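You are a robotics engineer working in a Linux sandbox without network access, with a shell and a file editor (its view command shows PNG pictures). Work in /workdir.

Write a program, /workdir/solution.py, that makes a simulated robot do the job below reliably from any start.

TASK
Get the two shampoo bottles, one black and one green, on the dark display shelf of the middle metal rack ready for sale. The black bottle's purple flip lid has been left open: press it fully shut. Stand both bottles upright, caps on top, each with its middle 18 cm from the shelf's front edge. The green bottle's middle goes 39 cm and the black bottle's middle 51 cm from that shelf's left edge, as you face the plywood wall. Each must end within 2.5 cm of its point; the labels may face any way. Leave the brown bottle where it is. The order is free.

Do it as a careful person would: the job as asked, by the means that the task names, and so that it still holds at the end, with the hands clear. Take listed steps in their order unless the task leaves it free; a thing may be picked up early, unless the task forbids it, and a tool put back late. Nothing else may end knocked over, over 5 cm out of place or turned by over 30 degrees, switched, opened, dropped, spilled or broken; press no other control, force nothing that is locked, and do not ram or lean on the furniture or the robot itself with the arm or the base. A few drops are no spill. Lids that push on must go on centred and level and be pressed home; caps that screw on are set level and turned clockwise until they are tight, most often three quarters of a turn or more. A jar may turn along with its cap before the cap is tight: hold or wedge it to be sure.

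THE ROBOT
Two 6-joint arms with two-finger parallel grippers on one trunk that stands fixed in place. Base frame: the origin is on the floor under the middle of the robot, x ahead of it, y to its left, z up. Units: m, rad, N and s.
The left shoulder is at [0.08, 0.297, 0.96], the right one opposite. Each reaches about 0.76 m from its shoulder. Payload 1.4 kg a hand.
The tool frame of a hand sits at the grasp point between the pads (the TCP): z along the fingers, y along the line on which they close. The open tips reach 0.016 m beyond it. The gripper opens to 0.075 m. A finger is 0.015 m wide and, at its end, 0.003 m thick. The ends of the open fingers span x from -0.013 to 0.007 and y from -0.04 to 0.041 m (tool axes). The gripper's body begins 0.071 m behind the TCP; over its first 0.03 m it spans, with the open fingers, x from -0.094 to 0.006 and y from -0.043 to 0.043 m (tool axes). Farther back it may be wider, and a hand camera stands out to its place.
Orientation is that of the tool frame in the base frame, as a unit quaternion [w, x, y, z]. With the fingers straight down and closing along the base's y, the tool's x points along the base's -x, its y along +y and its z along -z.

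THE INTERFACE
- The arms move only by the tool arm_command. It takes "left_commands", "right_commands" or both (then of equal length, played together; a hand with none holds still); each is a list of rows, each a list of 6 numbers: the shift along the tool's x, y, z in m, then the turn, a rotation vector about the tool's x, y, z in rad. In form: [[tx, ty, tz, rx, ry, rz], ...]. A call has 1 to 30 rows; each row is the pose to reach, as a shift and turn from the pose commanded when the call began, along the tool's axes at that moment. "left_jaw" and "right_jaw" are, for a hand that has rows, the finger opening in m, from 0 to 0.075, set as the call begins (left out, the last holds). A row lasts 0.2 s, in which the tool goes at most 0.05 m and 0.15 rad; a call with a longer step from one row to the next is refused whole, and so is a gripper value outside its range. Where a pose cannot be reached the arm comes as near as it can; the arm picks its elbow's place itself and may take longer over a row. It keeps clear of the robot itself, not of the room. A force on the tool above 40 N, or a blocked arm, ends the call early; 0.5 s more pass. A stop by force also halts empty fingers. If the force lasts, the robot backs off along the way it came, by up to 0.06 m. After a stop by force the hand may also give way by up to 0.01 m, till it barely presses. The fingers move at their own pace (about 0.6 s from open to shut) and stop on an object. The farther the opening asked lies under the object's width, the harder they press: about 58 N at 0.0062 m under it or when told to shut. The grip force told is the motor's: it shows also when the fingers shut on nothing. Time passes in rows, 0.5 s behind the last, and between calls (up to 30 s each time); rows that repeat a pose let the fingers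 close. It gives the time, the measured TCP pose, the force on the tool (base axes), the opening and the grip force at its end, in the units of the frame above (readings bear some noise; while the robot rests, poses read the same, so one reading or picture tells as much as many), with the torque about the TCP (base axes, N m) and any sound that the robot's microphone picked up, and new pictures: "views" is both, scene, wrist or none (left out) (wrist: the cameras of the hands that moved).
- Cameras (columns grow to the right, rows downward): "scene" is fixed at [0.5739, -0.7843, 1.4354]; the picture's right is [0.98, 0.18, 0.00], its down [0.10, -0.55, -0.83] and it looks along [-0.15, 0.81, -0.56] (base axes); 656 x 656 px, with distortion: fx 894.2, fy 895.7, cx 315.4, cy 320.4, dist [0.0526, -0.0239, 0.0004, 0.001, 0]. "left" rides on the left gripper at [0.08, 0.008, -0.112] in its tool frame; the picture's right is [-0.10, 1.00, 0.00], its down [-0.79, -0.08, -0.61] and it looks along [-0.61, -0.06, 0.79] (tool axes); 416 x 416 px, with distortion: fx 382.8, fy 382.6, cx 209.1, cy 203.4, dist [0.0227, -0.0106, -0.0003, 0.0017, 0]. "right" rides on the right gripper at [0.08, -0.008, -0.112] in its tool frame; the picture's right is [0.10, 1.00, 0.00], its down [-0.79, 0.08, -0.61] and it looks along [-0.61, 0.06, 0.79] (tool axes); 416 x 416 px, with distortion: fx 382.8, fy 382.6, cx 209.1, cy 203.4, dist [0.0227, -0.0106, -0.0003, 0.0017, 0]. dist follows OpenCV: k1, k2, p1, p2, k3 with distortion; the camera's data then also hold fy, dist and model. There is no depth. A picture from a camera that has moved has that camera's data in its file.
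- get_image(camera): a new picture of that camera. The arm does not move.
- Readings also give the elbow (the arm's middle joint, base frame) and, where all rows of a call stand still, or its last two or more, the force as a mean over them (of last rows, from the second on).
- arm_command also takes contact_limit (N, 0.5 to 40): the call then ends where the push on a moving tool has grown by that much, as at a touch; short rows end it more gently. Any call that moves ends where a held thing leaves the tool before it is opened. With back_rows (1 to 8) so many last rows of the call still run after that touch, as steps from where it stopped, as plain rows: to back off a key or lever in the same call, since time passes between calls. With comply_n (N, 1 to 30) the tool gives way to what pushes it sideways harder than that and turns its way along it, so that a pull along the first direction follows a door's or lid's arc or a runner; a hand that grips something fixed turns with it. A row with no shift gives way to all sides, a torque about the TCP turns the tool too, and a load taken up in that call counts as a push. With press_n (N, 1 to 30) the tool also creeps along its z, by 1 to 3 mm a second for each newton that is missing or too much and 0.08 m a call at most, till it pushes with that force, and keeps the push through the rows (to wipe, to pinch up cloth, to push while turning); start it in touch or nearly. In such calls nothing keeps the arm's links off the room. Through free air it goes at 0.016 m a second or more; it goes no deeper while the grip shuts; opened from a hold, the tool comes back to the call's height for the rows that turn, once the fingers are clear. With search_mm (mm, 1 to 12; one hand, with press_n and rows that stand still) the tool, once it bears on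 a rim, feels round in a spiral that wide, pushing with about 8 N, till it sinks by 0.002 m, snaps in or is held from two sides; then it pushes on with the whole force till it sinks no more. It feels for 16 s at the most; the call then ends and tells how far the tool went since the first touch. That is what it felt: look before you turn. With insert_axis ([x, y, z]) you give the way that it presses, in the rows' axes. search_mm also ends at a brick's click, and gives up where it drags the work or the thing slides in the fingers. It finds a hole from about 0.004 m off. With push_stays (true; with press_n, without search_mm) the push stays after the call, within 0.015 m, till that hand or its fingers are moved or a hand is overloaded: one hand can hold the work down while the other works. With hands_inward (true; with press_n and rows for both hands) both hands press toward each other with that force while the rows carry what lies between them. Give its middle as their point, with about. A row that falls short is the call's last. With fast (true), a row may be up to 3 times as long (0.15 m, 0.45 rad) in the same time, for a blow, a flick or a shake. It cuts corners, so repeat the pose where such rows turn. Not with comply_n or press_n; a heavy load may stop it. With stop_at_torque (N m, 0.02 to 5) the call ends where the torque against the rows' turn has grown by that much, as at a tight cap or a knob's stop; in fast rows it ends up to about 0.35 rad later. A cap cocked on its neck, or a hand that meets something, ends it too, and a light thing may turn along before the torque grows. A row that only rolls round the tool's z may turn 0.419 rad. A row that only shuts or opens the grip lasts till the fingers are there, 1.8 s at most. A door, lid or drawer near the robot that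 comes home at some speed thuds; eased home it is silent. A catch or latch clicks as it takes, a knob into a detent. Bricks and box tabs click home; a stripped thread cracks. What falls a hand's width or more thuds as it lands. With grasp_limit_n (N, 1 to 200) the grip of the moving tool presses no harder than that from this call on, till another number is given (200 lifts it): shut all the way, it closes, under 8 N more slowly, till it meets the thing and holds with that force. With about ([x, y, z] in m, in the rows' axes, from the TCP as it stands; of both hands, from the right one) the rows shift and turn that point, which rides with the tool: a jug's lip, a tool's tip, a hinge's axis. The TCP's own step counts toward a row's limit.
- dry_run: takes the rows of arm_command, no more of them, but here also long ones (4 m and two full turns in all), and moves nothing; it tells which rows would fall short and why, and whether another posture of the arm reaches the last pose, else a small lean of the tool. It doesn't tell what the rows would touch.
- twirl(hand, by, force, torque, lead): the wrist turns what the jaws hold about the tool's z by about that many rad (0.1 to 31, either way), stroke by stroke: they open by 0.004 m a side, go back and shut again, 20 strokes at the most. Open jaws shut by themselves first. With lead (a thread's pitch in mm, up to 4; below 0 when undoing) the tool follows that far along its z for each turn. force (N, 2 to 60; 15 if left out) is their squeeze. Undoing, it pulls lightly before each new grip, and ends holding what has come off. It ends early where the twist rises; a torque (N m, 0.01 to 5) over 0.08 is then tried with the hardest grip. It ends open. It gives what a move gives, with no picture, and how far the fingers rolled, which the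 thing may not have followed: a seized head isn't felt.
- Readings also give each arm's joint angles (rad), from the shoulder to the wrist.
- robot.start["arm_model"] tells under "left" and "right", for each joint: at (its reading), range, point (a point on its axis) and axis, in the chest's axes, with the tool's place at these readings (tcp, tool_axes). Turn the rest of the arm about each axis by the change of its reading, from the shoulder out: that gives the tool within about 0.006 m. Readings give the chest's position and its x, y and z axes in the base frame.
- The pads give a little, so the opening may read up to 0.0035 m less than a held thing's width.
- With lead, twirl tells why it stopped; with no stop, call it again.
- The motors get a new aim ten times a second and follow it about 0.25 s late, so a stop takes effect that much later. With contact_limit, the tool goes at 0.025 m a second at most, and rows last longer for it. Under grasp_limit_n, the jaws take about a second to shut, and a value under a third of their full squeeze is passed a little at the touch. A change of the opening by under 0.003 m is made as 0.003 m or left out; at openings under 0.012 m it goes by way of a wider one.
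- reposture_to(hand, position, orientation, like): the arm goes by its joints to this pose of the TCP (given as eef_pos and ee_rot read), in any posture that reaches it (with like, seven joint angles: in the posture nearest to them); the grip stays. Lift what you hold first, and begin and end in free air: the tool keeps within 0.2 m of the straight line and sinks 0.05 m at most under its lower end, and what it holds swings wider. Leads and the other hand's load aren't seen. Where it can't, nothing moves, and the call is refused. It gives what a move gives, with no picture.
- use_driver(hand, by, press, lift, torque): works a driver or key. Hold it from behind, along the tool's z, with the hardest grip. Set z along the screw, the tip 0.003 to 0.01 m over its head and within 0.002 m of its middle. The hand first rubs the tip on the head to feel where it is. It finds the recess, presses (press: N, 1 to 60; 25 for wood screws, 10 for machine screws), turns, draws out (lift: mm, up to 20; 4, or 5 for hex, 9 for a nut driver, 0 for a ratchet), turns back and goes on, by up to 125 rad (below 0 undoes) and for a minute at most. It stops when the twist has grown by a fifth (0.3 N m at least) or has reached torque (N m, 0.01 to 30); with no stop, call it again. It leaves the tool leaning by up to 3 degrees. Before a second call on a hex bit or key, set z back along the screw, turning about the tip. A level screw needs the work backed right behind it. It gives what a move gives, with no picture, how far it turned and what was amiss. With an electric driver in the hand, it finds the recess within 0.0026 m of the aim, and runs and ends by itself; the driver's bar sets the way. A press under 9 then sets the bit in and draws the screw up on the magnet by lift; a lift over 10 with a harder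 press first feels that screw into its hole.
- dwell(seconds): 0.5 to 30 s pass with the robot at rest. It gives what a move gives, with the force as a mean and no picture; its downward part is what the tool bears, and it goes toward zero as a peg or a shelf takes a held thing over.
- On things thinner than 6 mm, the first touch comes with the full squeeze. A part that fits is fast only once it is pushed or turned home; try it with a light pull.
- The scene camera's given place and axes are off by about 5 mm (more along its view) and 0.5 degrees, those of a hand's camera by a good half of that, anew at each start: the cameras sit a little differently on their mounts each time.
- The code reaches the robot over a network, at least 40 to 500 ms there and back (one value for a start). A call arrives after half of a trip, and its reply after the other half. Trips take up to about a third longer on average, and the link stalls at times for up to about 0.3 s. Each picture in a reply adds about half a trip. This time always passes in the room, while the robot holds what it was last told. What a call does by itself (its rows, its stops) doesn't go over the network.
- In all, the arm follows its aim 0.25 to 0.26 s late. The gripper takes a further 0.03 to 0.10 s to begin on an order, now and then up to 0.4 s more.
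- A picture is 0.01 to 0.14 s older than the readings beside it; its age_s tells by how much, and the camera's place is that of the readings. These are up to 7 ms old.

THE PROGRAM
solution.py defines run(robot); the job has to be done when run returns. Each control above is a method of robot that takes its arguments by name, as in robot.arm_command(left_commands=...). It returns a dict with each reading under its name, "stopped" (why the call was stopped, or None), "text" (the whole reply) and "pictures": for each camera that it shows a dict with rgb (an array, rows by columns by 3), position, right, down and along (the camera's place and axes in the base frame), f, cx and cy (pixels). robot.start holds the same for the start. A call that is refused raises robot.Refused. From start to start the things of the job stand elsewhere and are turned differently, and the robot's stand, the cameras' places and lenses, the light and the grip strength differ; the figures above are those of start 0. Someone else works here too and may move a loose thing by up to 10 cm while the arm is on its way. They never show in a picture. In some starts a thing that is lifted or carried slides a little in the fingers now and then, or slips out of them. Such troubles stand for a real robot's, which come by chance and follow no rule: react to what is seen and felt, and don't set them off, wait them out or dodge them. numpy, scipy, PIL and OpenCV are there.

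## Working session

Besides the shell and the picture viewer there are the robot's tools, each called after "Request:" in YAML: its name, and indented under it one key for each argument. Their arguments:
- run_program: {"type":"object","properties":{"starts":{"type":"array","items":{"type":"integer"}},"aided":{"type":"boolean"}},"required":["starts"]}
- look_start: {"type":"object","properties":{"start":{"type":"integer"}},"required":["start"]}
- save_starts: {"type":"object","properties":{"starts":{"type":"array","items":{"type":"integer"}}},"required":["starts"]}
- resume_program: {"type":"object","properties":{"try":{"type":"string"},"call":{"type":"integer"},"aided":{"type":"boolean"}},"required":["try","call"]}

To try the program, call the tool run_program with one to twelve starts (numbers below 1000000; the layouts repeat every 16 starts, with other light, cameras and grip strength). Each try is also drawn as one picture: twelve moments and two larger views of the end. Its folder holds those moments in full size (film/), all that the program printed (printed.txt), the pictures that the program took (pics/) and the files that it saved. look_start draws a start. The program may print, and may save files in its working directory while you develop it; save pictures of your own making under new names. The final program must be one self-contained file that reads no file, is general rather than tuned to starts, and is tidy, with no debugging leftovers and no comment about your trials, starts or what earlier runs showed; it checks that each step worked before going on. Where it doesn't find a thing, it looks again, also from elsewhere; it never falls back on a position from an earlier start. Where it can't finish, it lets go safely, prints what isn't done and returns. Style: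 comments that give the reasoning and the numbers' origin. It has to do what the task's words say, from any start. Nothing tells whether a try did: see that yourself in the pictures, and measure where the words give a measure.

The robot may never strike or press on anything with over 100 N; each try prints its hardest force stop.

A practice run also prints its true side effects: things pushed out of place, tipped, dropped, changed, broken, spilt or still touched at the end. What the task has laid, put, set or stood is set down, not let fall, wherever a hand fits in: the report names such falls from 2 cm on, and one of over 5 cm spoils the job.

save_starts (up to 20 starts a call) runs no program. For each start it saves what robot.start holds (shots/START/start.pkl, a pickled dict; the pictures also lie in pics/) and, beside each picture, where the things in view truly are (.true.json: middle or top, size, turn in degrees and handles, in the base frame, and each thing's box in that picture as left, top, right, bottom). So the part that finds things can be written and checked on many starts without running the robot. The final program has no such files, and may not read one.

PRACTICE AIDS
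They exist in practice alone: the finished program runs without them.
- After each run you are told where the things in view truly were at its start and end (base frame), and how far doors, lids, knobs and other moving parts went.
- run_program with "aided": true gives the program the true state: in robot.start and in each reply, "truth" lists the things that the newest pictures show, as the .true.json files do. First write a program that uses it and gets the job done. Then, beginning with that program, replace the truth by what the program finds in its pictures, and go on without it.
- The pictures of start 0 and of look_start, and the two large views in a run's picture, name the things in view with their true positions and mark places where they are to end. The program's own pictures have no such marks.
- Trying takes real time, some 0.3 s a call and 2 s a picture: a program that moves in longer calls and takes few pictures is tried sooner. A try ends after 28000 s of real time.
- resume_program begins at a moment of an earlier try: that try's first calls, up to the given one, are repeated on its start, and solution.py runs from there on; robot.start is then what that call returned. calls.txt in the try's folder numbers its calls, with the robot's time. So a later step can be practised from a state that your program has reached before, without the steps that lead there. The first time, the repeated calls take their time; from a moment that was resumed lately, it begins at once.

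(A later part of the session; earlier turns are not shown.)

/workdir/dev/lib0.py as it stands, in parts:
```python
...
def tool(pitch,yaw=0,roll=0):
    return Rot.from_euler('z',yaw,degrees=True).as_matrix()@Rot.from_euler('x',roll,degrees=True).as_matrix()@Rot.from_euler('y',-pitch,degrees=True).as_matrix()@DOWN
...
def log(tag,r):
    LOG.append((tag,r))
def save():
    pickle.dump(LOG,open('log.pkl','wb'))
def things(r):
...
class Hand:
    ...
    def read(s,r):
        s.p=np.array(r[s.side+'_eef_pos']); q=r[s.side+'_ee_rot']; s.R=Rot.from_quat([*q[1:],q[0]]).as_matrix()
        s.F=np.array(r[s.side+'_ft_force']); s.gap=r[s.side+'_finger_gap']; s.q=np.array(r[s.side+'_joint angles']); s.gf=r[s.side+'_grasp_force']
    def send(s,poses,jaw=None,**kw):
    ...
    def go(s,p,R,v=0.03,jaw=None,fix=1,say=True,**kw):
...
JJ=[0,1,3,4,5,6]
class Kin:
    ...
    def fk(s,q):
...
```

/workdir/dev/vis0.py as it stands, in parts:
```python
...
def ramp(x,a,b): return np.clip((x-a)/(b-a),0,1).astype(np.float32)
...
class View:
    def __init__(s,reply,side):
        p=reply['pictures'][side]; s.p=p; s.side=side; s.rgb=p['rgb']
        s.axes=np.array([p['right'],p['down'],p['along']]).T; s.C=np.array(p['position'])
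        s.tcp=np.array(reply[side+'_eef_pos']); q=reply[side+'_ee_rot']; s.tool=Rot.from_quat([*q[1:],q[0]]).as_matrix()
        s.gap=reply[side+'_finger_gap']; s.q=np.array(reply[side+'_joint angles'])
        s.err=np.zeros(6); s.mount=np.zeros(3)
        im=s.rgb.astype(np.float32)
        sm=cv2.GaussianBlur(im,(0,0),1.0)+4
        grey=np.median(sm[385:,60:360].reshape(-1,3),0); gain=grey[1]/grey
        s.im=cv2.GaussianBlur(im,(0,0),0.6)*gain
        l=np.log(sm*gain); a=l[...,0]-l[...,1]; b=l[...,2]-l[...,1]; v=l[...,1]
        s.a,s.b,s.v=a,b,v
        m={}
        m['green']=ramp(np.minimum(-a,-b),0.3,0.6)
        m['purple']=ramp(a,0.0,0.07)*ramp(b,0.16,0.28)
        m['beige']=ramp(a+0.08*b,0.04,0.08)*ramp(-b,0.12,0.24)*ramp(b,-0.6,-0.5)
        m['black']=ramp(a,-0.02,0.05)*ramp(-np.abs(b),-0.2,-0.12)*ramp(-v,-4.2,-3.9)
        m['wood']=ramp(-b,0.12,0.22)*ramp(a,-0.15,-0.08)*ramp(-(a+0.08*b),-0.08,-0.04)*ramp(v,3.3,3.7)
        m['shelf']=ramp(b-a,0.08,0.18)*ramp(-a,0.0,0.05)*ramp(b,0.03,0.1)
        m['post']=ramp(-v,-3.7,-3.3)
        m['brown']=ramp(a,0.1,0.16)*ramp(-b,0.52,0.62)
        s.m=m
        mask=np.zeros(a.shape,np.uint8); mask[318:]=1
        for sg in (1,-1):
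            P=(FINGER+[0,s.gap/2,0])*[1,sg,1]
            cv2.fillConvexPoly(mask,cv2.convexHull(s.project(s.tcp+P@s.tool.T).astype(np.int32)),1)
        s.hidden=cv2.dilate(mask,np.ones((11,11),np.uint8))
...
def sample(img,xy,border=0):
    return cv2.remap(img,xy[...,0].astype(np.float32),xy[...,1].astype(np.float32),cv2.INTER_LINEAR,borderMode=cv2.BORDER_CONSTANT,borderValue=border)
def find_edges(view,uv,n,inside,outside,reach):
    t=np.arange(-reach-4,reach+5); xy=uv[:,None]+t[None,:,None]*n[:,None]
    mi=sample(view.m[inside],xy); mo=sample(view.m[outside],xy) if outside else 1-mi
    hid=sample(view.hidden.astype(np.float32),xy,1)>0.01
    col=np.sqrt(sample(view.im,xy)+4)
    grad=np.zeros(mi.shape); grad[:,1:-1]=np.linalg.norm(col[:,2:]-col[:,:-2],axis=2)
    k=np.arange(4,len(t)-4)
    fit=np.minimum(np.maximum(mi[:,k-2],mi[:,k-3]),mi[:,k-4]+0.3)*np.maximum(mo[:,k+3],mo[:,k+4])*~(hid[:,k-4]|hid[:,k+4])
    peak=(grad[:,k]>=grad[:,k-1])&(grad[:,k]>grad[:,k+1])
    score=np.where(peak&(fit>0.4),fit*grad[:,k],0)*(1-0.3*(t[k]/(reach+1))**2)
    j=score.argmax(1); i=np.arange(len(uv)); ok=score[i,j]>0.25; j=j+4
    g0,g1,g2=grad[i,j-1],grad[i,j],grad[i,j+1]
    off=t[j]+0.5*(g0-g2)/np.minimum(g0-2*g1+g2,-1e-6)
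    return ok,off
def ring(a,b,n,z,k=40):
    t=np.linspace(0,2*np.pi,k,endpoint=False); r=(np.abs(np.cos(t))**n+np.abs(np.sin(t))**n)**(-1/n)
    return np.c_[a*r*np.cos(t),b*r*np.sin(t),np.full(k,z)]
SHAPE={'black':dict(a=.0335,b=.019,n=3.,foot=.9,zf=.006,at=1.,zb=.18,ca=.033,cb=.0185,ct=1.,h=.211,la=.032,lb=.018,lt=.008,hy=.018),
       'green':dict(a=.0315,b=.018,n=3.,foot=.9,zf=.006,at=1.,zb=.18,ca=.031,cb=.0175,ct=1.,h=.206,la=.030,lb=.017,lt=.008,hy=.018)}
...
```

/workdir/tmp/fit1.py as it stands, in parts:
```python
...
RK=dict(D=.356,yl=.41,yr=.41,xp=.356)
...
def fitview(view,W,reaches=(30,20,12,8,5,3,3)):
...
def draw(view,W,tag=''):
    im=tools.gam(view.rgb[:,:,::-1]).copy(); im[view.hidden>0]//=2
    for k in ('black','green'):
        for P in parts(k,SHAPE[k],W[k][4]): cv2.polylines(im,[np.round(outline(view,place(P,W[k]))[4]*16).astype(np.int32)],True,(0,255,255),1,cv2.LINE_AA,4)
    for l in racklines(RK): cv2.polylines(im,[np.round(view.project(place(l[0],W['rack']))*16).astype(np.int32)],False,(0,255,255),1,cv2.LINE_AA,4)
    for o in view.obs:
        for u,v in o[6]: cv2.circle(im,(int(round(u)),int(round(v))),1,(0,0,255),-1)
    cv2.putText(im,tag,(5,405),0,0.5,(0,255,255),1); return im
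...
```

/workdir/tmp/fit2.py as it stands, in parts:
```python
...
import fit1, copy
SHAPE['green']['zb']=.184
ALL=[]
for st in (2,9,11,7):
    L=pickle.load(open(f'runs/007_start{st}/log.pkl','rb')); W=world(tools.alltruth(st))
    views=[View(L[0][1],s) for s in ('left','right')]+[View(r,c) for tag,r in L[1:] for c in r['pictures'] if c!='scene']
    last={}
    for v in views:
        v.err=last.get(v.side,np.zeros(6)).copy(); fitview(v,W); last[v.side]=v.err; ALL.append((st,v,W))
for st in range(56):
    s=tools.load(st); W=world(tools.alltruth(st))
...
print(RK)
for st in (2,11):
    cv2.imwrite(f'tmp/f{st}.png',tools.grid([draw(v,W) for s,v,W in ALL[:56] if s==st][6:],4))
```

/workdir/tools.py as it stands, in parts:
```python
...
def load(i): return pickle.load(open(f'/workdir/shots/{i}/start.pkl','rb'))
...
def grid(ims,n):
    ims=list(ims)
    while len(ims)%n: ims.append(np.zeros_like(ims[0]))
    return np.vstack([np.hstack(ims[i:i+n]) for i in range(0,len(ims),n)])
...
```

View /workdir/tmp/f11.png

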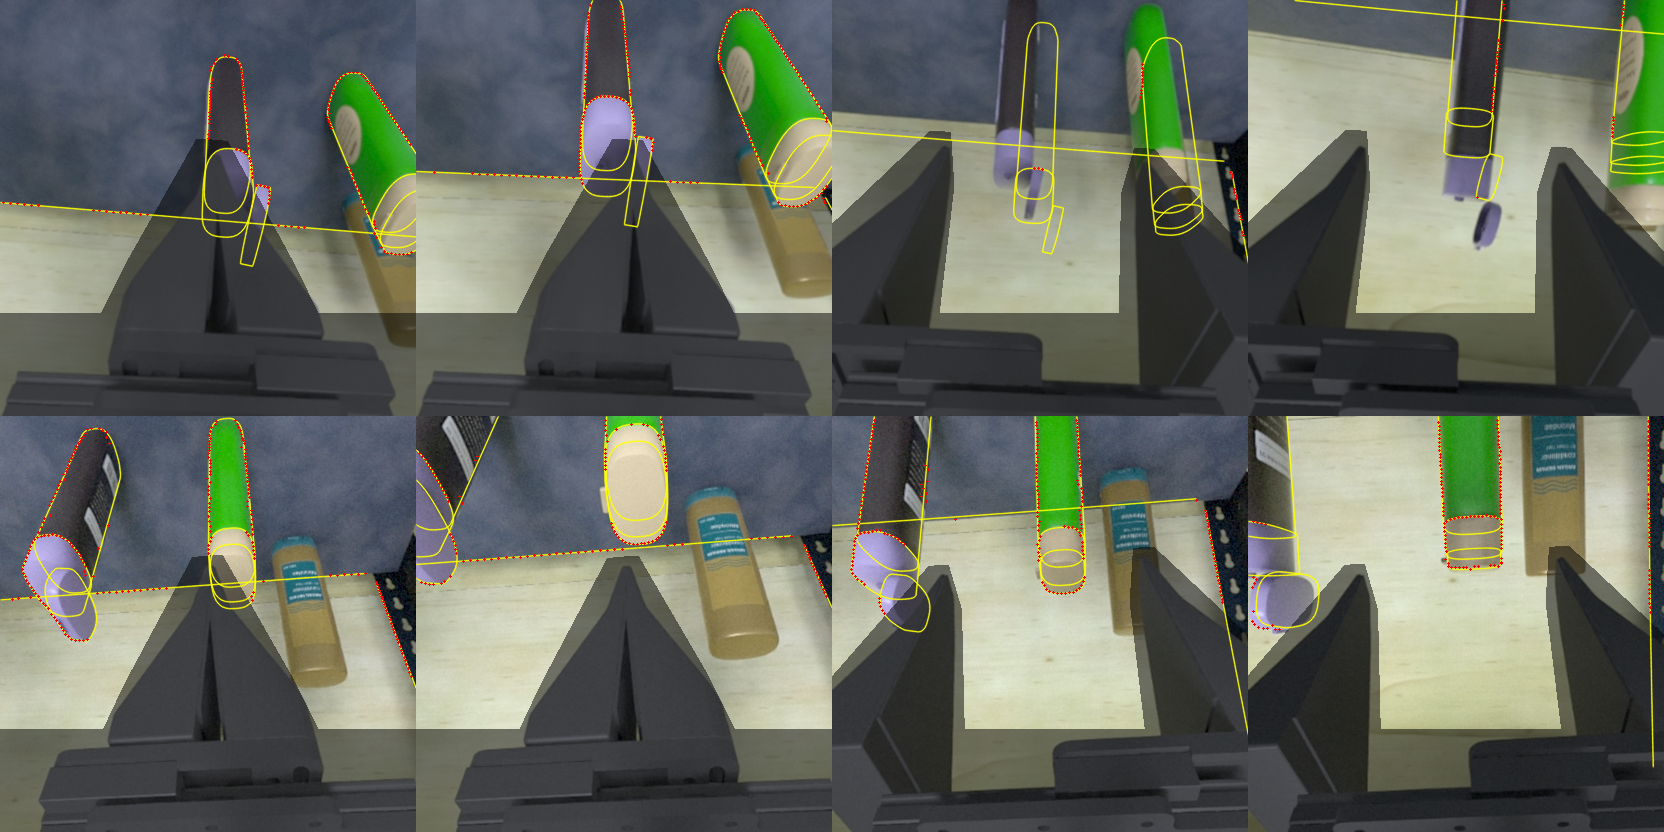

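```bash
cd /workdir; cat > dev/e6.py <<'EOF'
def run(robot):
    L,R=Hand(robot,'left'),Hand(robot,'right'); log('start',robot.start)
    T=things(robot.start)
    def shot(H,tag):
        r=H.send([(H.ap,H.ar)]*3,views='wrist'); log(tag,r)
    for H,sg in ((L,1),(R,-1)):
        H.go([0.22,H.p[1],1.0],tool(0),fix=0,say=False)
        H.go([0.22,sg*0.22,1.0],tool(5),fix=0,say=False)
    b=np.array(T['black']['centre']); b[2]=0
    g=np.array(T['green']['centre']); g[2]=0
    m=(b+g)/2
    for H,c,sg in ((R,b,-1),(L,g,1)):
        for p,pitch,yaw in [((0.24,0.2,0.98),20,17),((0.24,0.2,0.98),0,17),((0.24,0.2,0.98),10,-25)]:
            H.go([p[0],sg*p[1],p[2]],tool(pitch,sg*yaw),fix=0,say=False); shot(H,'survey')
        for c0,d,pitch,yaw in [(m,(-0.14,0,0.92),15,0),(c,(-0.08,0,0.90),10,0),(c,(-0.05,0,0.88),10,0),(c,(-0.08,0,0.90),10,0),(c,(-0.08,0.02,0.90),10,0),(c,(-0.08,0,0.90),10,0),(c,(-0.08,0,0.90),10,15),(c,(-0.08,0,0.90),10,0),(m,(-0.12,0,0.86),30,0),(c,(-0.12,0,0.80),40,0),(c,(-0.12,0,0.77),52,0),(c,(-0.08,0,0.79),52,0),(c,(-0.12,0,0.77),52,0),(m,(-0.14,0,0.92),15,0)]:
            H.go(c0+d,tool(pitch,yaw),fix=0,say=False); shot(H,f'{d} {pitch} {yaw}')
        H.go([0.22,sg*0.22,1.0],tool(5),fix=0,say=False)
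    save()
EOF
cat dev/lib0.py dev/e6.py > solution.py
```

```text
(no output)
```

Request:
run_program:
  starts: [11,2,3]
  aided: true

```text
start 11: the program ran to its end; ended at 115 s after 74 calls; force stops 0; side effects: none; picture: runs/010_start11/film.png
truly, at the start (base frame, m): flip lid middle [0.527, 0.037, 0.83], turned to 80.0 degrees (shut 0.0, open 165.0); shampoo bottle middle [0.527, 0.018, 0.705], turned 0.0 degrees; middle rack display shelf top [0.578, -0.051, 0.6], turned -90.0 degrees; shampoo bottle middle [0.53, 0.158, 0.703], turned 0.0 degrees; flip lid middle [0.53, 0.158, 0.81], turned to -0.0 degrees (shut 0.0, open 165.0)
truly, at the end (base frame, m): flip lid middle [0.527, 0.037, 0.83], turned to 80.0 degrees (shut 0.0, open 165.0); shampoo bottle middle [0.527, 0.018, 0.705], turned 0.0 degrees; middle rack display shelf top [0.578, -0.051, 0.6], turned -90.0 degrees; shampoo bottle middle [0.53, 0.158, 0.703], turned 0.0 degrees; flip lid middle [0.53, 0.158, 0.81], turned to -0.0 degrees (shut 0.0, open 165.0)
truly, parts that move: flip lid turns from 0 (shut) to 165 (open) degrees: 80 at the start, 80 to 80 on the way, 80 at the end; flip lid turns from 0 (shut) to 165 (open) degrees: -0 at the start, -0 to -0 on the way, -0 at the end; flip lid turns from 0 (shut) to 165 (open) degrees: 0 at the start, 0 to 0 on the way, 0 at the end

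start 2: the program ran to its end; ended at 103 s after 74 calls; force stops 0; side effects: none; picture: runs/010_start2/film.png
truly, at the start (base frame, m): flip lid middle [0.485, -0.028, 0.83], turned to 80.0 degrees (shut 0.0, open 165.0); shampoo bottle middle [0.485, -0.047, 0.705], turned 0.0 degrees; middle rack display shelf top [0.528, -0.101, 0.6], turned -90.0 degrees; shampoo bottle middle [0.476, 0.121, 0.703], turned 0.0 degrees; flip lid middle [0.476, 0.121, 0.81], turned to -0.0 degrees (shut 0.0, open 165.0); conditioner bottle middle [0.623, 0.19, 0.706], turned -86.0 degrees
truly, at the end (base frame, m): flip lid middle [0.485, -0.028, 0.83], turned to 80.0 degrees (shut 0.0, open 165.0); shampoo bottle middle [0.485, -0.047, 0.705], turned 0.0 degrees; middle rack display shelf top [0.528, -0.101, 0.6], turned -90.0 degrees; shampoo bottle middle [0.476, 0.121, 0.703], turned 0.0 degrees; flip lid middle [0.476, 0.121, 0.81], turned to -0.0 degrees (shut 0.0, open 165.0)
truly, parts that move: flip lid turns from 0 (shut) to 165 (open) degrees: 80 at the start, 80 to 80 on the way, 80 at the end; flip lid turns from 0 (shut) to 165 (open) degrees: -0 at the start, -0 to -0 on the way, -0 at the end; flip lid turns from 0 (shut) to 165 (open) degrees: 0 at the start, 0 to 0 on the way, 0 at the end

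start 3: the program ran to its end; ended at 123 s after 74 calls; force stops 0; side effects: none; picture: runs/010_start3/film.png
truly, at the start (base frame, m): flip lid middle [0.465, -0.082, 0.83], turned to 80.0 degrees (shut 0.0, open 165.0); shampoo bottle middle [0.465, -0.101, 0.705], turned 0.0 degrees; middle rack display shelf top [0.578, -0.051, 0.6], turned -90.0 degrees; shampoo bottle middle [0.459, 0.047, 0.703], turned 0.0 degrees; flip lid middle [0.459, 0.047, 0.81], turned to -0.0 degrees (shut 0.0, open 165.0); conditioner bottle middle [0.603, 0.093, 0.706], turned -86.0 degrees
truly, at the end (base frame, m): flip lid middle [0.465, -0.082, 0.83], turned to 80.0 degrees (shut 0.0, open 165.0); shampoo bottle middle [0.465, -0.101, 0.705], turned 0.0 degrees; middle rack display shelf top [0.578, -0.051, 0.6], turned -90.0 degrees; shampoo bottle middle [0.459, 0.047, 0.703], turned 0.0 degrees; flip lid middle [0.459, 0.047, 0.81], turned to -0.0 degrees (shut 0.0, open 165.0)
truly, parts that move: flip lid turns from 0 (shut) to 165 (open) degrees: 80 at the start, 80 to 80 on the way, 80 at the end; flip lid turns from 0 (shut) to 165 (open) degrees: -0 at the start, -0 to -0 on the way, -0 at the end; flip lid turns from 0 (shut) to 165 (open) degrees: 0 at the start, 0 to 0 on the way, 0 at the end
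```

```bash
cd /workdir; python3 - <<'EOF'
s=open('tmp/fit2.py').read()
s=s.replace("SHAPE['green']['zb']=.184","SHAPE['green'].update(zb=.188,n=2.8,foot=.86,zf=.009); SHAPE['black'].update(zb=.184,n=2.8,foot=.88,zf=.009); RK.update(D=.35,xp=.35)")
s=s.replace("for st in (2,9,11,7):","for st in (11,2,3):").replace("runs/007_","runs/010_").replace("range(56)","range(0)")
s=s[:s.index("for st in (2,11):")]
s+='''
pickle.dump([(st,v.side,v.q,v.tcp,v.tool,v.err,v.obs,W) for st,v,W in ALL],open('tmp/errs.pkl','wb'))
for st,v,W in ALL:
    if st==11 or (st==3 and v.side=='left'): print(st,v.side[0],v.q[[0,1,3,4,5,6]].round(2),np.degrees(v.err[:3]).round(1),(v.err[3:]*1000).round(0),len(v.res),np.median(abs(v.res)).round(2),(v.sd[3:]*1000).round(0))
cv2.imwrite('tmp/w.png',tools.grid([draw(v,W) for s,v,W in ALL if s==11][2:5]+[draw(v,W) for s,v,W in ALL if s==11][13:16]+[draw(v,W) for s,v,W in ALL if s==11][19:21],4))
'''
open('tmp/fit3.py','w').write(s)
EOF
python3 tmp/fit3.py
```

```text
108
0 17028 0.5594541460755553
1 16846 0.4057870963083464
2 17045 0.38854764585192103
3 16406 0.3371014116454114
4 15935 0.28821757429883255
5 15590 0.25159140627018173
6 15606 0.24519099740328731
7 15262 0.2187962066328359
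black {'a': 0.0325, 'b': 0.0174, 'n': 2.7523, 'foot': 0.8802, 'zf': 0.0123, 'at': 1.0113, 'zb': 0.1835, 'ca': 0.0324, 'cb': 0.0182, 'ct': 0.9796, 'h': 0.211, 'la': 0.0324, 'lb': 0.0171, 'lt': 0.0085, 'hy': 0.018}
green {'a': 0.0316, 'b': 0.0183, 'n': 2.7023, 'foot': 0.8401, 'zf': 0.0122, 'at': 1.0041, 'zb': 0.1877, 'ca': 0.0311, 'cb': 0.0178, 'ct': 0.978, 'h': 0.206, 'la': 0.0295, 'lb': 0.0166, 'lt': 0.008, 'hy': 0.018}
{'D': np.float64(0.3492464300152799), 'yl': np.float64(0.41039200290320227), 'yr': np.float64(0.41064238565574734), 'xp': np.float64(0.3492464300152799)}
11 l [0.52 0.23 1.52 1.41 1.57 0.51] [-2.2 -3.2 -0.1] [ 1. -6.  3.] 124 0.33 [2. 3. 1.]
11 r [0.51 0.22 1.66 1.26 1.56 0.51] [ 0.4  3.3 -1. ] [-5. -2. -3.] 44 0.09 [ 7. 10. 11.]
11 r [ 0.56 -0.35  2.1   1.17  1.83  0.83] [0.3 4.  0.1] [-3. -5. -7.] 53 0.07 [8. 8. 8.]
11 r [ 0.38 -0.13  1.95  1.32  1.58  0.67] [ 1.2  3.3 -0.4] [-2.  0. -2.] 22 0.09 [10. 11. 12.]
11 r [ 0.49 -0.24  2.02  1.2   1.58  0.07] [ 0.6  4.1 -0.4] [-3. -5.  0.] 77 0.18 [4. 6. 4.]
11 r [0.86 1.13 0.32 1.42 1.76 0.84] [-1.3  4.   0.2] [  3. -20. -10.] 137 0.29 [1. 1. 1.]
11 r [0.67 1.16 0.32 1.37 1.68 0.67] [-0.3  3.9  0.6] [ -4. -19. -11.] 206 0.22 [0. 0. 0.]
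11 r [0.67 1.19 0.27 1.4  1.68 0.67] [-0.3  4.   0.5] [ -4. -19. -10.] 214 0.27 [0. 0. 0.]
11 r [0.7  0.97 0.67 1.39 1.68 0.69] [-0.5  4.7  0. ] [  3. -16.  -5.] 189 0.21 [1. 0. 1.]
11 r [0.73 1.09 0.37 1.39 1.68 0.72] [-0.5  3.8  0.5] [  1. -20. -10.] 220 0.2 [0. 0. 0.]
11 r [0.71 0.95 0.68 1.39 1.68 0.7 ] [-0.6  4.7  0.3] [  2. -14.  -5.] 192 0.21 [1. 0. 1.]
11 r [0.71 0.94 0.7  1.35 1.65 0.45] [-0.6  4.7  0.1] [  3. -15.  -5.] 161 0.28 [1. 0. 1.]
11 r [0.71 0.93 0.72 1.36 1.68 0.69] [-0.5  4.7  0.4] [  2. -14.  -5.] 195 0.25 [1. 0. 1.]
11 r [0.95 0.78 1.18 0.87 1.98 0.88] [-1.8  5.4  0.5] [  7. -18. -10.] 144 0.57 [1. 1. 1.]
11 r [0.91 0.57 1.86 0.25 2.1  0.78] [-2.2  3.8 -0.4] [ -6. -14. -12.] 136 0.26 [2. 1. 1.]
11 r [ 0.97  0.61  2.04 -0.14  2.27  0.74] [-2.9  4.2 -0. ] [  2. -15. -14.] 111 0.21 [2. 1. 1.]
11 r [ 0.9   0.62  1.94 -0.1   2.24  0.66] [-2.8  4.1  0.4] [  1. -13. -15.] 107 0.22 [1. 1. 1.]
11 r [ 0.97  0.62  2.04 -0.14  2.27  0.74] [-3.   4.3 -0.5] [ -1. -14. -14.] 111 0.2 [2. 1. 2.]
11 r [0.92 0.93 0.61 1.43 1.78 0.89] [-1.9  4.4  0.5] [  3. -15.  -6.] 136 0.39 [1. 2. 1.]
11 l [ 0.55 -0.36  2.1   1.17  1.82  0.82] [-2.1 -3.2 -0.1] [-1. -9.  7.] 180 0.2 [2. 2. 1.]
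11 l [ 0.37 -0.14  1.96  1.32  1.58  0.68] [-1.4 -3.5 -0.4] [ 3. -6.  4.] 107 0.24 [2. 2. 2.]
11 l [ 0.5  -0.24  2.01  1.2   1.58  0.08] [-2.3 -3.3 -0.3] [ 3. -6.  3.] 113 0.25 [3. 4. 2.]
11 l [0.57 0.4  1.57 0.96 1.71 0.56] [-1.9 -2.9  0.1] [-1. -8.  7.] 164 0.25 [1. 1. 1.]
11 l [0.34 0.58 1.38 1.02 1.63 0.34] [-1.2 -3.3 -0.2] [-0. -5.  5.] 172 0.3 [1. 0. 0.]
11 l [0.32 0.71 1.24 1.03 1.63 0.31] [-1.1 -3.3 -0.2] [-0. -5.  5.] 157 0.22 [1. 0. 0.]
11 l [0.33 0.6  1.36 1.02 1.63 0.32] [-1.1 -3.3 -0. ] [ 1. -3.  5.] 174 0.32 [1. 0. 0.]
11 l [0.3  0.58 1.39 1.02 1.62 0.29] [-1.1 -3.3 -0.4] [ 1. -5.  4.] 154 0.26 [1. 1. 1.]
11 l [0.34 0.58 1.36 1.03 1.62 0.33] [-1.2 -3.3 -0. ] [ 0. -4.  5.] 175 0.33 [1. 0. 0.]
11 l [0.33 0.58 1.36 1.04 1.66 0.58] [-1.2 -3.3 -0.3] [ 0. -5.  5.] 138 0.17 [1. 1. 1.]
11 l [0.33 0.58 1.36 1.03 1.64 0.34] [-1.2 -3.3  0. ] [ 1. -3.  5.] 163 0.23 [1. 0. 0.]
11 l [0.6  0.37 1.91 0.43 1.86 0.54] [-1.6 -2.9  0.4] [-3. -8.  8.] 119 0.37 [1. 1. 0.]
11 l [ 0.47  0.34  2.35 -0.19  1.87  0.38] [-2.  -2.5 -0.8] [-11.  -5.  14.] 159 0.36 [2. 0. 2.]
11 l [ 0.52  0.48  2.55 -0.73  1.97  0.35] [-1.7 -2.9 -0.7] [-15.  -3.  13.] 156 0.23 [2. 0. 1.]
11 l [ 0.46  0.48  2.41 -0.58  1.94  0.3 ] [-1.6 -2.6 -0.4] [-9. -5. 13.] 154 0.3 [1. 0. 1.]
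11 l [ 0.52  0.48  2.54 -0.71  1.97  0.34] [-1.7 -3.3 -0.6] [-14.  -3.  12.] 162 0.22 [2. 0. 1.]
11 l [0.57 0.4  1.56 0.96 1.71 0.55] [-1.8 -3.   0. ] [-1. -7.  6.] 161 0.25 [1. 1. 1.]
3 l [0.58 0.34 1.5  1.3  1.57 0.58] [-0.6  1.6  3.4] [ 5.  1. -2.] 135 0.23 [1. 1. 1.]
3 l [ 0.56 -0.36  2.1   1.17  1.83  0.82] [-1.6  1.4  2.7] [ 3.  2. -2.] 127 0.13 [1. 2. 2.]
3 l [ 0.38 -0.13  1.95  1.32  1.58  0.68] [-1.   1.5  3.1] [6. 0. 2.] 64 0.15 [2. 3. 4.]
3 l [ 0.5  -0.24  2.02  1.2   1.58  0.08] [-1.3  1.8  3. ] [-0.  0. -0.] 83 0.13 [2. 5. 2.]
3 l [0.89 0.52 1.37 1.08 1.77 0.87] [-0.3  1.9  3. ] [ 5.  4. -5.] 142 0.18 [1. 1. 1.]
3 l [0.65 0.54 1.42 1.03 1.68 0.65] [-0.8  1.7  2.4] [ 4.  3. -3.] 166 0.28 [1. 1. 1.]
3 l [0.61 0.65 1.32 1.02 1.68 0.61] [-0.8  1.8  2.7] [ 4.  2. -3.] 155 0.18 [1. 0. 1.]
3 l [0.65 0.57 1.41 1.03 1.68 0.64] [-0.8  1.8  2.6] [ 5.  4. -4.] 170 0.24 [1. 0. 1.]
3 l [0.61 0.52 1.48 1.   1.68 0.61] [-0.8  1.8  2.3] [ 4.  2. -4.] 154 0.2 [1. 0. 1.]
3 l [0.64 0.54 1.42 1.03 1.68 0.64] [-0.9  1.8  2.6] [ 5.  4. -4.] 170 0.26 [1. 1. 1.]
3 l [0.64 0.55 1.41 1.07 1.7  0.89] [-0.8  1.8  3.1] [ 6.  3. -4.] 130 0.16 [1. 1. 1.]
3 l [0.65 0.55 1.41 1.04 1.68 0.65] [-0.8  1.8  2.7] [ 5.  4. -4.] 161 0.22 [1. 0. 1.]
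3 l [0.94 0.5  1.69 0.62 1.98 0.87] [-0.5  1.4  2.2] [ 5.  5. -9.] 110 0.28 [1. 4. 4.]
3 l [0.89 0.39 2.24 0.03 2.08 0.76] [-1.5 -1.4  0.5] [ -0.   6. -10.] 167 0.32 [1. 1. 1.]
3 l [ 0.96  0.5   2.39 -0.37  2.27  0.74] [-1.5  2.   3.3] [-6.  3. -6.] 162 0.3 [2. 1. 2.]
3 l [ 0.87  0.5   2.31 -0.36  2.22  0.63] [-1.7 -0.9  1.8] [-6.  3. -9.] 156 0.34 [2. 5. 1.]
3 l [ 0.96  0.5   2.4  -0.39  2.27  0.72] [-1.5  2.1  1.7] [-6.  6. -6.] 159 0.39 [2. 6. 2.]
3 l [0.9  0.53 1.37 1.08 1.78 0.87] [-0.2  1.8  2.7] [ 4.  3. -4.] 147 0.19 [1. 1. 1.]
```

View /workdir/tmp/w.png

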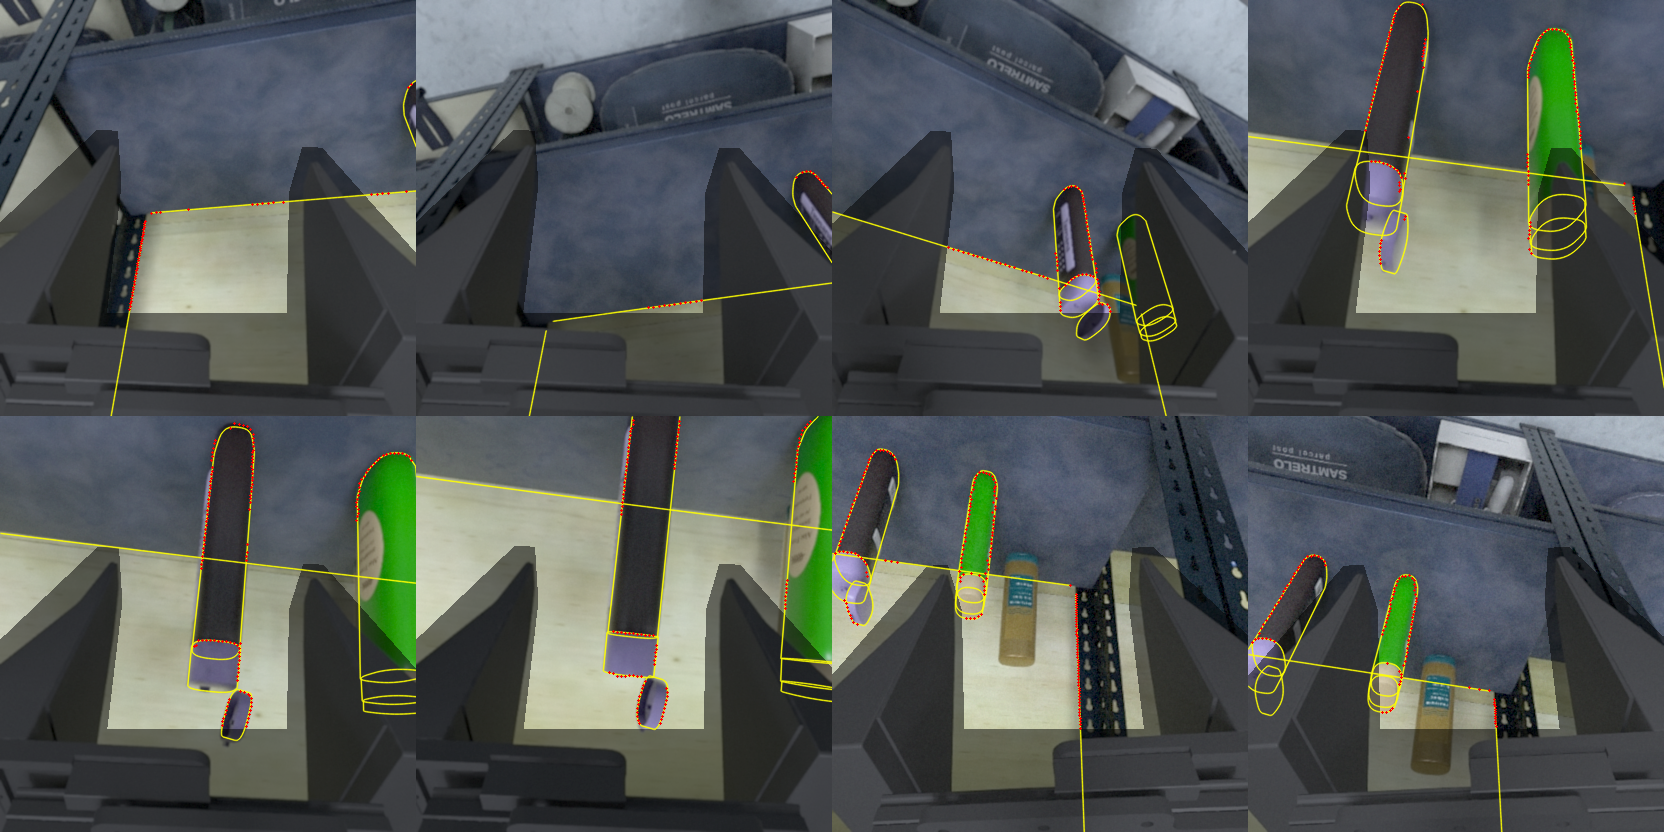

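```bash
cd /workdir; python3 - <<'EOF'
s=open('dev/vis0.py').read()
s=s.replace("def __init__(s,reply,side):","def __init__(s,reply,side,gain=None):")
s=s.replace("grey=np.median(sm[385:,60:360].reshape(-1,3),0); gain=grey[1]/grey","grey=np.median(sm[385:,60:360].reshape(-1,3),0); s.own=grey[1]/grey; gain=s.gain=s.own if gain is None else gain")
s=s.replace("m['black']=ramp(a,-0.02,0.05)*ramp(-np.abs(b),-0.2,-0.12)*ramp(-v,-4.2,-3.9)","m['black']=ramp(a,-0.02,0.05)*ramp(-np.abs(b),-0.22,-0.14)*ramp(-v,-4.3,-4.0)")
s=s.replace("m['wood']=ramp(-b,0.12,0.22)*ramp(a,-0.15,-0.08)*ramp(-(a+0.08*b),-0.08,-0.04)*ramp(v,3.3,3.7)","m['wood']=ramp(-b,0.14,0.22)*ramp(a,-0.15,-0.08)*ramp(-(a+0.08*b),-0.08,-0.04)*ramp(v,3.7,4.1)")
s=s.replace("m['shelf']=ramp(b-a,0.08,0.18)*ramp(-a,0.0,0.05)*ramp(b,0.03,0.1)","m['shelf']=ramp(b,-0.2,-0.1)*ramp(-a,-0.02,0.02)*ramp(a,-0.45,-0.35)")
a=s.index("def find_edges"); b=s.index("def ring")
s=s[:a]+'''def find_edges(view,uv,n,inside,outside,reach):
    D=6
    t=np.arange(-reach-D,reach+D+1); xy=uv[:,None]+t[None,:,None]*n[:,None]
    mi=sample(view.m[inside],xy); mo=sample(view.m[outside],xy) if outside else 1-mi
    hid=sample(view.hidden.astype(np.float32),xy,1)>0.01
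    col=np.sqrt(sample(view.im,xy)+4)
    grad=np.zeros(mi.shape); grad[:,1:-1]=np.linalg.norm(col[:,2:]-col[:,:-2],axis=2)
    k=np.arange(D,len(t)-D)
    ins=np.sort([mi[:,k-d] for d in range(1,D+1)],0)[-2]
    out=np.sort([mo[:,k+d] for d in range(2,D+1)],0)[2 if outside else 1]
    fit=ins*out*~(hid[:,k-3]|hid[:,k+3])
    peak=(grad[:,k]>=grad[:,k-1])&(grad[:,k]>grad[:,k+1])
    score=np.where(peak&(fit>0.4),fit*grad[:,k],0)*(1-0.3*(t[k]/(reach+1))**2)
    j=score.argmax(1); i=np.arange(len(uv)); ok=score[i,j]>0.3; j=j+D
    g0,g1,g2=grad[i,j-1],grad[i,j],grad[i,j+1]
    off=t[j]+0.5*(g0-g2)/np.minimum(g0-2*g1+g2,-1e-6)
    return ok,off
'''+s[b:]
open('dev/vis0.py','w').write(s)
s=open('tmp/fit3.py').read()
s=s.replace("views=[View(L[0][1],s) for s in ('left','right')]+[View(r,c) for tag,r in L[1:] for c in r['pictures'] if c!='scene']","views=[View(L[0][1],s) for s in ('left','right')]; G={v.side:v.gain for v in views}; views+=[View(r,c,G[c]) for tag,r in L[1:] for c in r['pictures'] if c!='scene']")
s=s.replace("fitview(v,W); last","fitview(v,W,(30,30,20,20,12,8,5,3)); last")
a=s.index("for st,v,W in ALL:\n    if st==11"); b=s.index("cv2.imwrite('tmp/w.png'")
s=s[:a]+'''exec(open('dev/lib0.py').read().split('class Hand')[0]); exec('from scipy.optimize import least_squares'+open('dev/lib0.py').read().split('from scipy.optimize import least_squares')[1])
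for st in (11,2,3):
  for side in ('left','right'):
    K=Kin(pickle.load(open(f'runs/010_start{st}/log.pkl','rb'))[0][1],side)
    V=[v for s,v,W in ALL if s==st and v.side==side and v.sd[3:].max()<0.004]
    for name in ('joint+mount','joint+tool+base'):
        A=[];B=[]
        for v in V:
            J=K.fk(v.q[JJ])[2]; Z=np.zeros((3,3))
            M=np.hstack([np.vstack([J[3:],J[:3]]),np.vstack([Z,v.tool]),np.vstack([v.tool,Z]),np.vstack([Z,np.eye(3)])])
            w=1/np.hypot(v.sd,[.002]*3+[.0007]*3); A.append(M*w[:,None]); B.append(v.err*w)
        sg=np.r_[[.02]*3,[.05]*3,[.003]*3,[.005]*3,[1e-5]*3] if name=='joint+mount' else np.r_[[.02]*3,[.05]*3,[.02]*3,[.05]*3,[.01]*3]
        x=np.linalg.lstsq(np.vstack(A+[np.diag(1/sg)]),np.r_[np.concatenate(B),np.zeros(len(sg))],rcond=None)[0]
        res=np.array([(a@x-b)*np.hypot(v.sd,[.002]*3+[.0007]*3) for a,b,v in zip(A,B,V)])
        print(st,side,name,len(V),'dq',np.degrees(x[:6]).round(1),'t',(x[6:9]*1000).round(0),'r',np.degrees(x[9:12]).round(1),'b',(x[12:]*1000).round(0),'rms',np.degrees(res[:,:3].std(0)).round(2),(res[:,3:].std(0)*1000).round(1))
'''+s[b:]
open('tmp/fit3.py','w').write(s)
EOF
python3 tmp/fit3.py
```

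```text
108
0 19957 0.4823775524477258
1 19783 0.32697714177726156
2 19884 0.30340743776747703
3 19476 0.27436659434290545
4 19258 0.2504838119020434
5 18968 0.22860054431240295
6 18984 0.22430036656737457
7 18720 0.20594977285283256
black {'a': 0.0328, 'b': 0.0175, 'n': 2.8161, 'foot': 0.8936, 'zf': 0.0137, 'at': 1.0117, 'zb': 0.1835, 'ca': 0.0324, 'cb': 0.0181, 'ct': 0.9802, 'h': 0.211, 'la': 0.0321, 'lb': 0.017, 'lt': 0.0086, 'hy': 0.018}
green {'a': 0.0316, 'b': 0.0184, 'n': 2.7179, 'foot': 0.8402, 'zf': 0.0114, 'at': 0.9986, 'zb': 0.1874, 'ca': 0.0308, 'cb': 0.0178, 'ct': 0.9764, 'h': 0.206, 'la': 0.0297, 'lb': 0.0166, 'lt': 0.0078, 'hy': 0.018}
{'D': np.float64(0.348525704558605), 'yl': np.float64(0.4101880203613223), 'yr': np.float64(0.41106347835254414), 'xp': np.float64(0.348525704558605)}
11 left joint+mount 18 dq [ 0.3 -0.8  1.9 -4.1 -0.1  0.2] t [  5.   0. -11.] r [ 0.1 -0.6 -0. ] b [-0. -0.  0.] rms [0.19 0.28 0.22] [1.6 1.4 1.9]
11 left joint+tool+base 18 dq [ 0.1  0.5  0.1 -3.5 -0.1  0.1] t [ -1.  -1. -10.] r [ 0.2 -0.6  0.1] b [-12.   1.  -1.] rms [0.17 0.28 0.22] [1.3 1.  0.6]
11 right joint+mount 14 dq [-2.3  2.5 -1.6  2.7 -2.8 -1.9] t [ 0. -1. -7.] r [-0.1  0.  -0. ] b [ 0.  0. -0.] rms [0.18 0.28 0.28] [2.2 1.4 1. ]
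11 right joint+tool+base 14 dq [-2.1  1.9 -1.3  3.1 -2.4 -0.9] t [  1. -11.  -8.] r [-0.4  0.1 -0.8] b [ 3. 10. -3.] rms [0.17 0.27 0.31] [2.1 1.4 0.8]
2 left joint+mount 17 dq [ 0.6  2.4 -1.6  1.9  1.7 -4.3] t [-5.  2. -5.] r [ 0.1 -0.6  0. ] b [ 0.  0. -0.] rms [0.2  0.36 0.34] [2.  1.4 2.2]
2 left joint+tool+base 17 dq [ 1.   0.5  0.4  2.   1.5 -2.5] t [-3.  3. -9.] r [-0.  -1.   1.5] b [12. -2. -5.] rms [0.22 0.34 0.31] [1.8 0.8 0.8]
2 right joint+mount 17 dq [-1.1  2.1 -1.1  2.4  0.5 -0.2] t [-7.  5. -2.] r [-0.  -0.1 -0.1] b [ 0.  0. -0.] rms [0.24 0.25 0.38] [0.8 2.1 2.4]
2 right joint+tool+base 17 dq [-0.1  0.6  1.1  2.4  0.3  0.8] t [-2.  4. -3.] r [ 0.  -0.8 -0.1] b [17.  0. -0.] rms [0.16 0.23 0.24] [1.3 1.  0.8]
3 left joint+mount 18 dq [-1.1  1.1 -0.6  0.9 -1.6  2.1] t [-4.  1.  0.] r [ 0.  -0.2 -0. ] b [0. 0. 0.] rms [0.17 0.09 0.34] [1.2 1.2 0.8]
3 left joint+tool+base 18 dq [-0.5  0.6  0.2  1.  -2.   1.5] t [-3. -3.  0.] r [-0.1 -0.8 -1.2] b [7. 5. 2.] rms [0.17 0.08 0.26] [0.9 0.8 0.6]
3 right joint+mount 17 dq [ 0.3 -1.4  2.  -3.5  0.2  2.7] t [ 7.  6. -3.] r [-0.2 -0.5 -0. ] b [-0.  0.  0.] rms [0.18 0.08 0.23] [0.9 1.3 2.4]
3 right joint+tool+base 17 dq [-0.2  0.2  0.2 -3.3  0.3  1.2] t [ 4.  4. -0.] r [-0.4 -0.4  1.1] b [-11.   2.   4.] rms [0.13 0.08 0.22] [0.8 1.1 0.7]
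```

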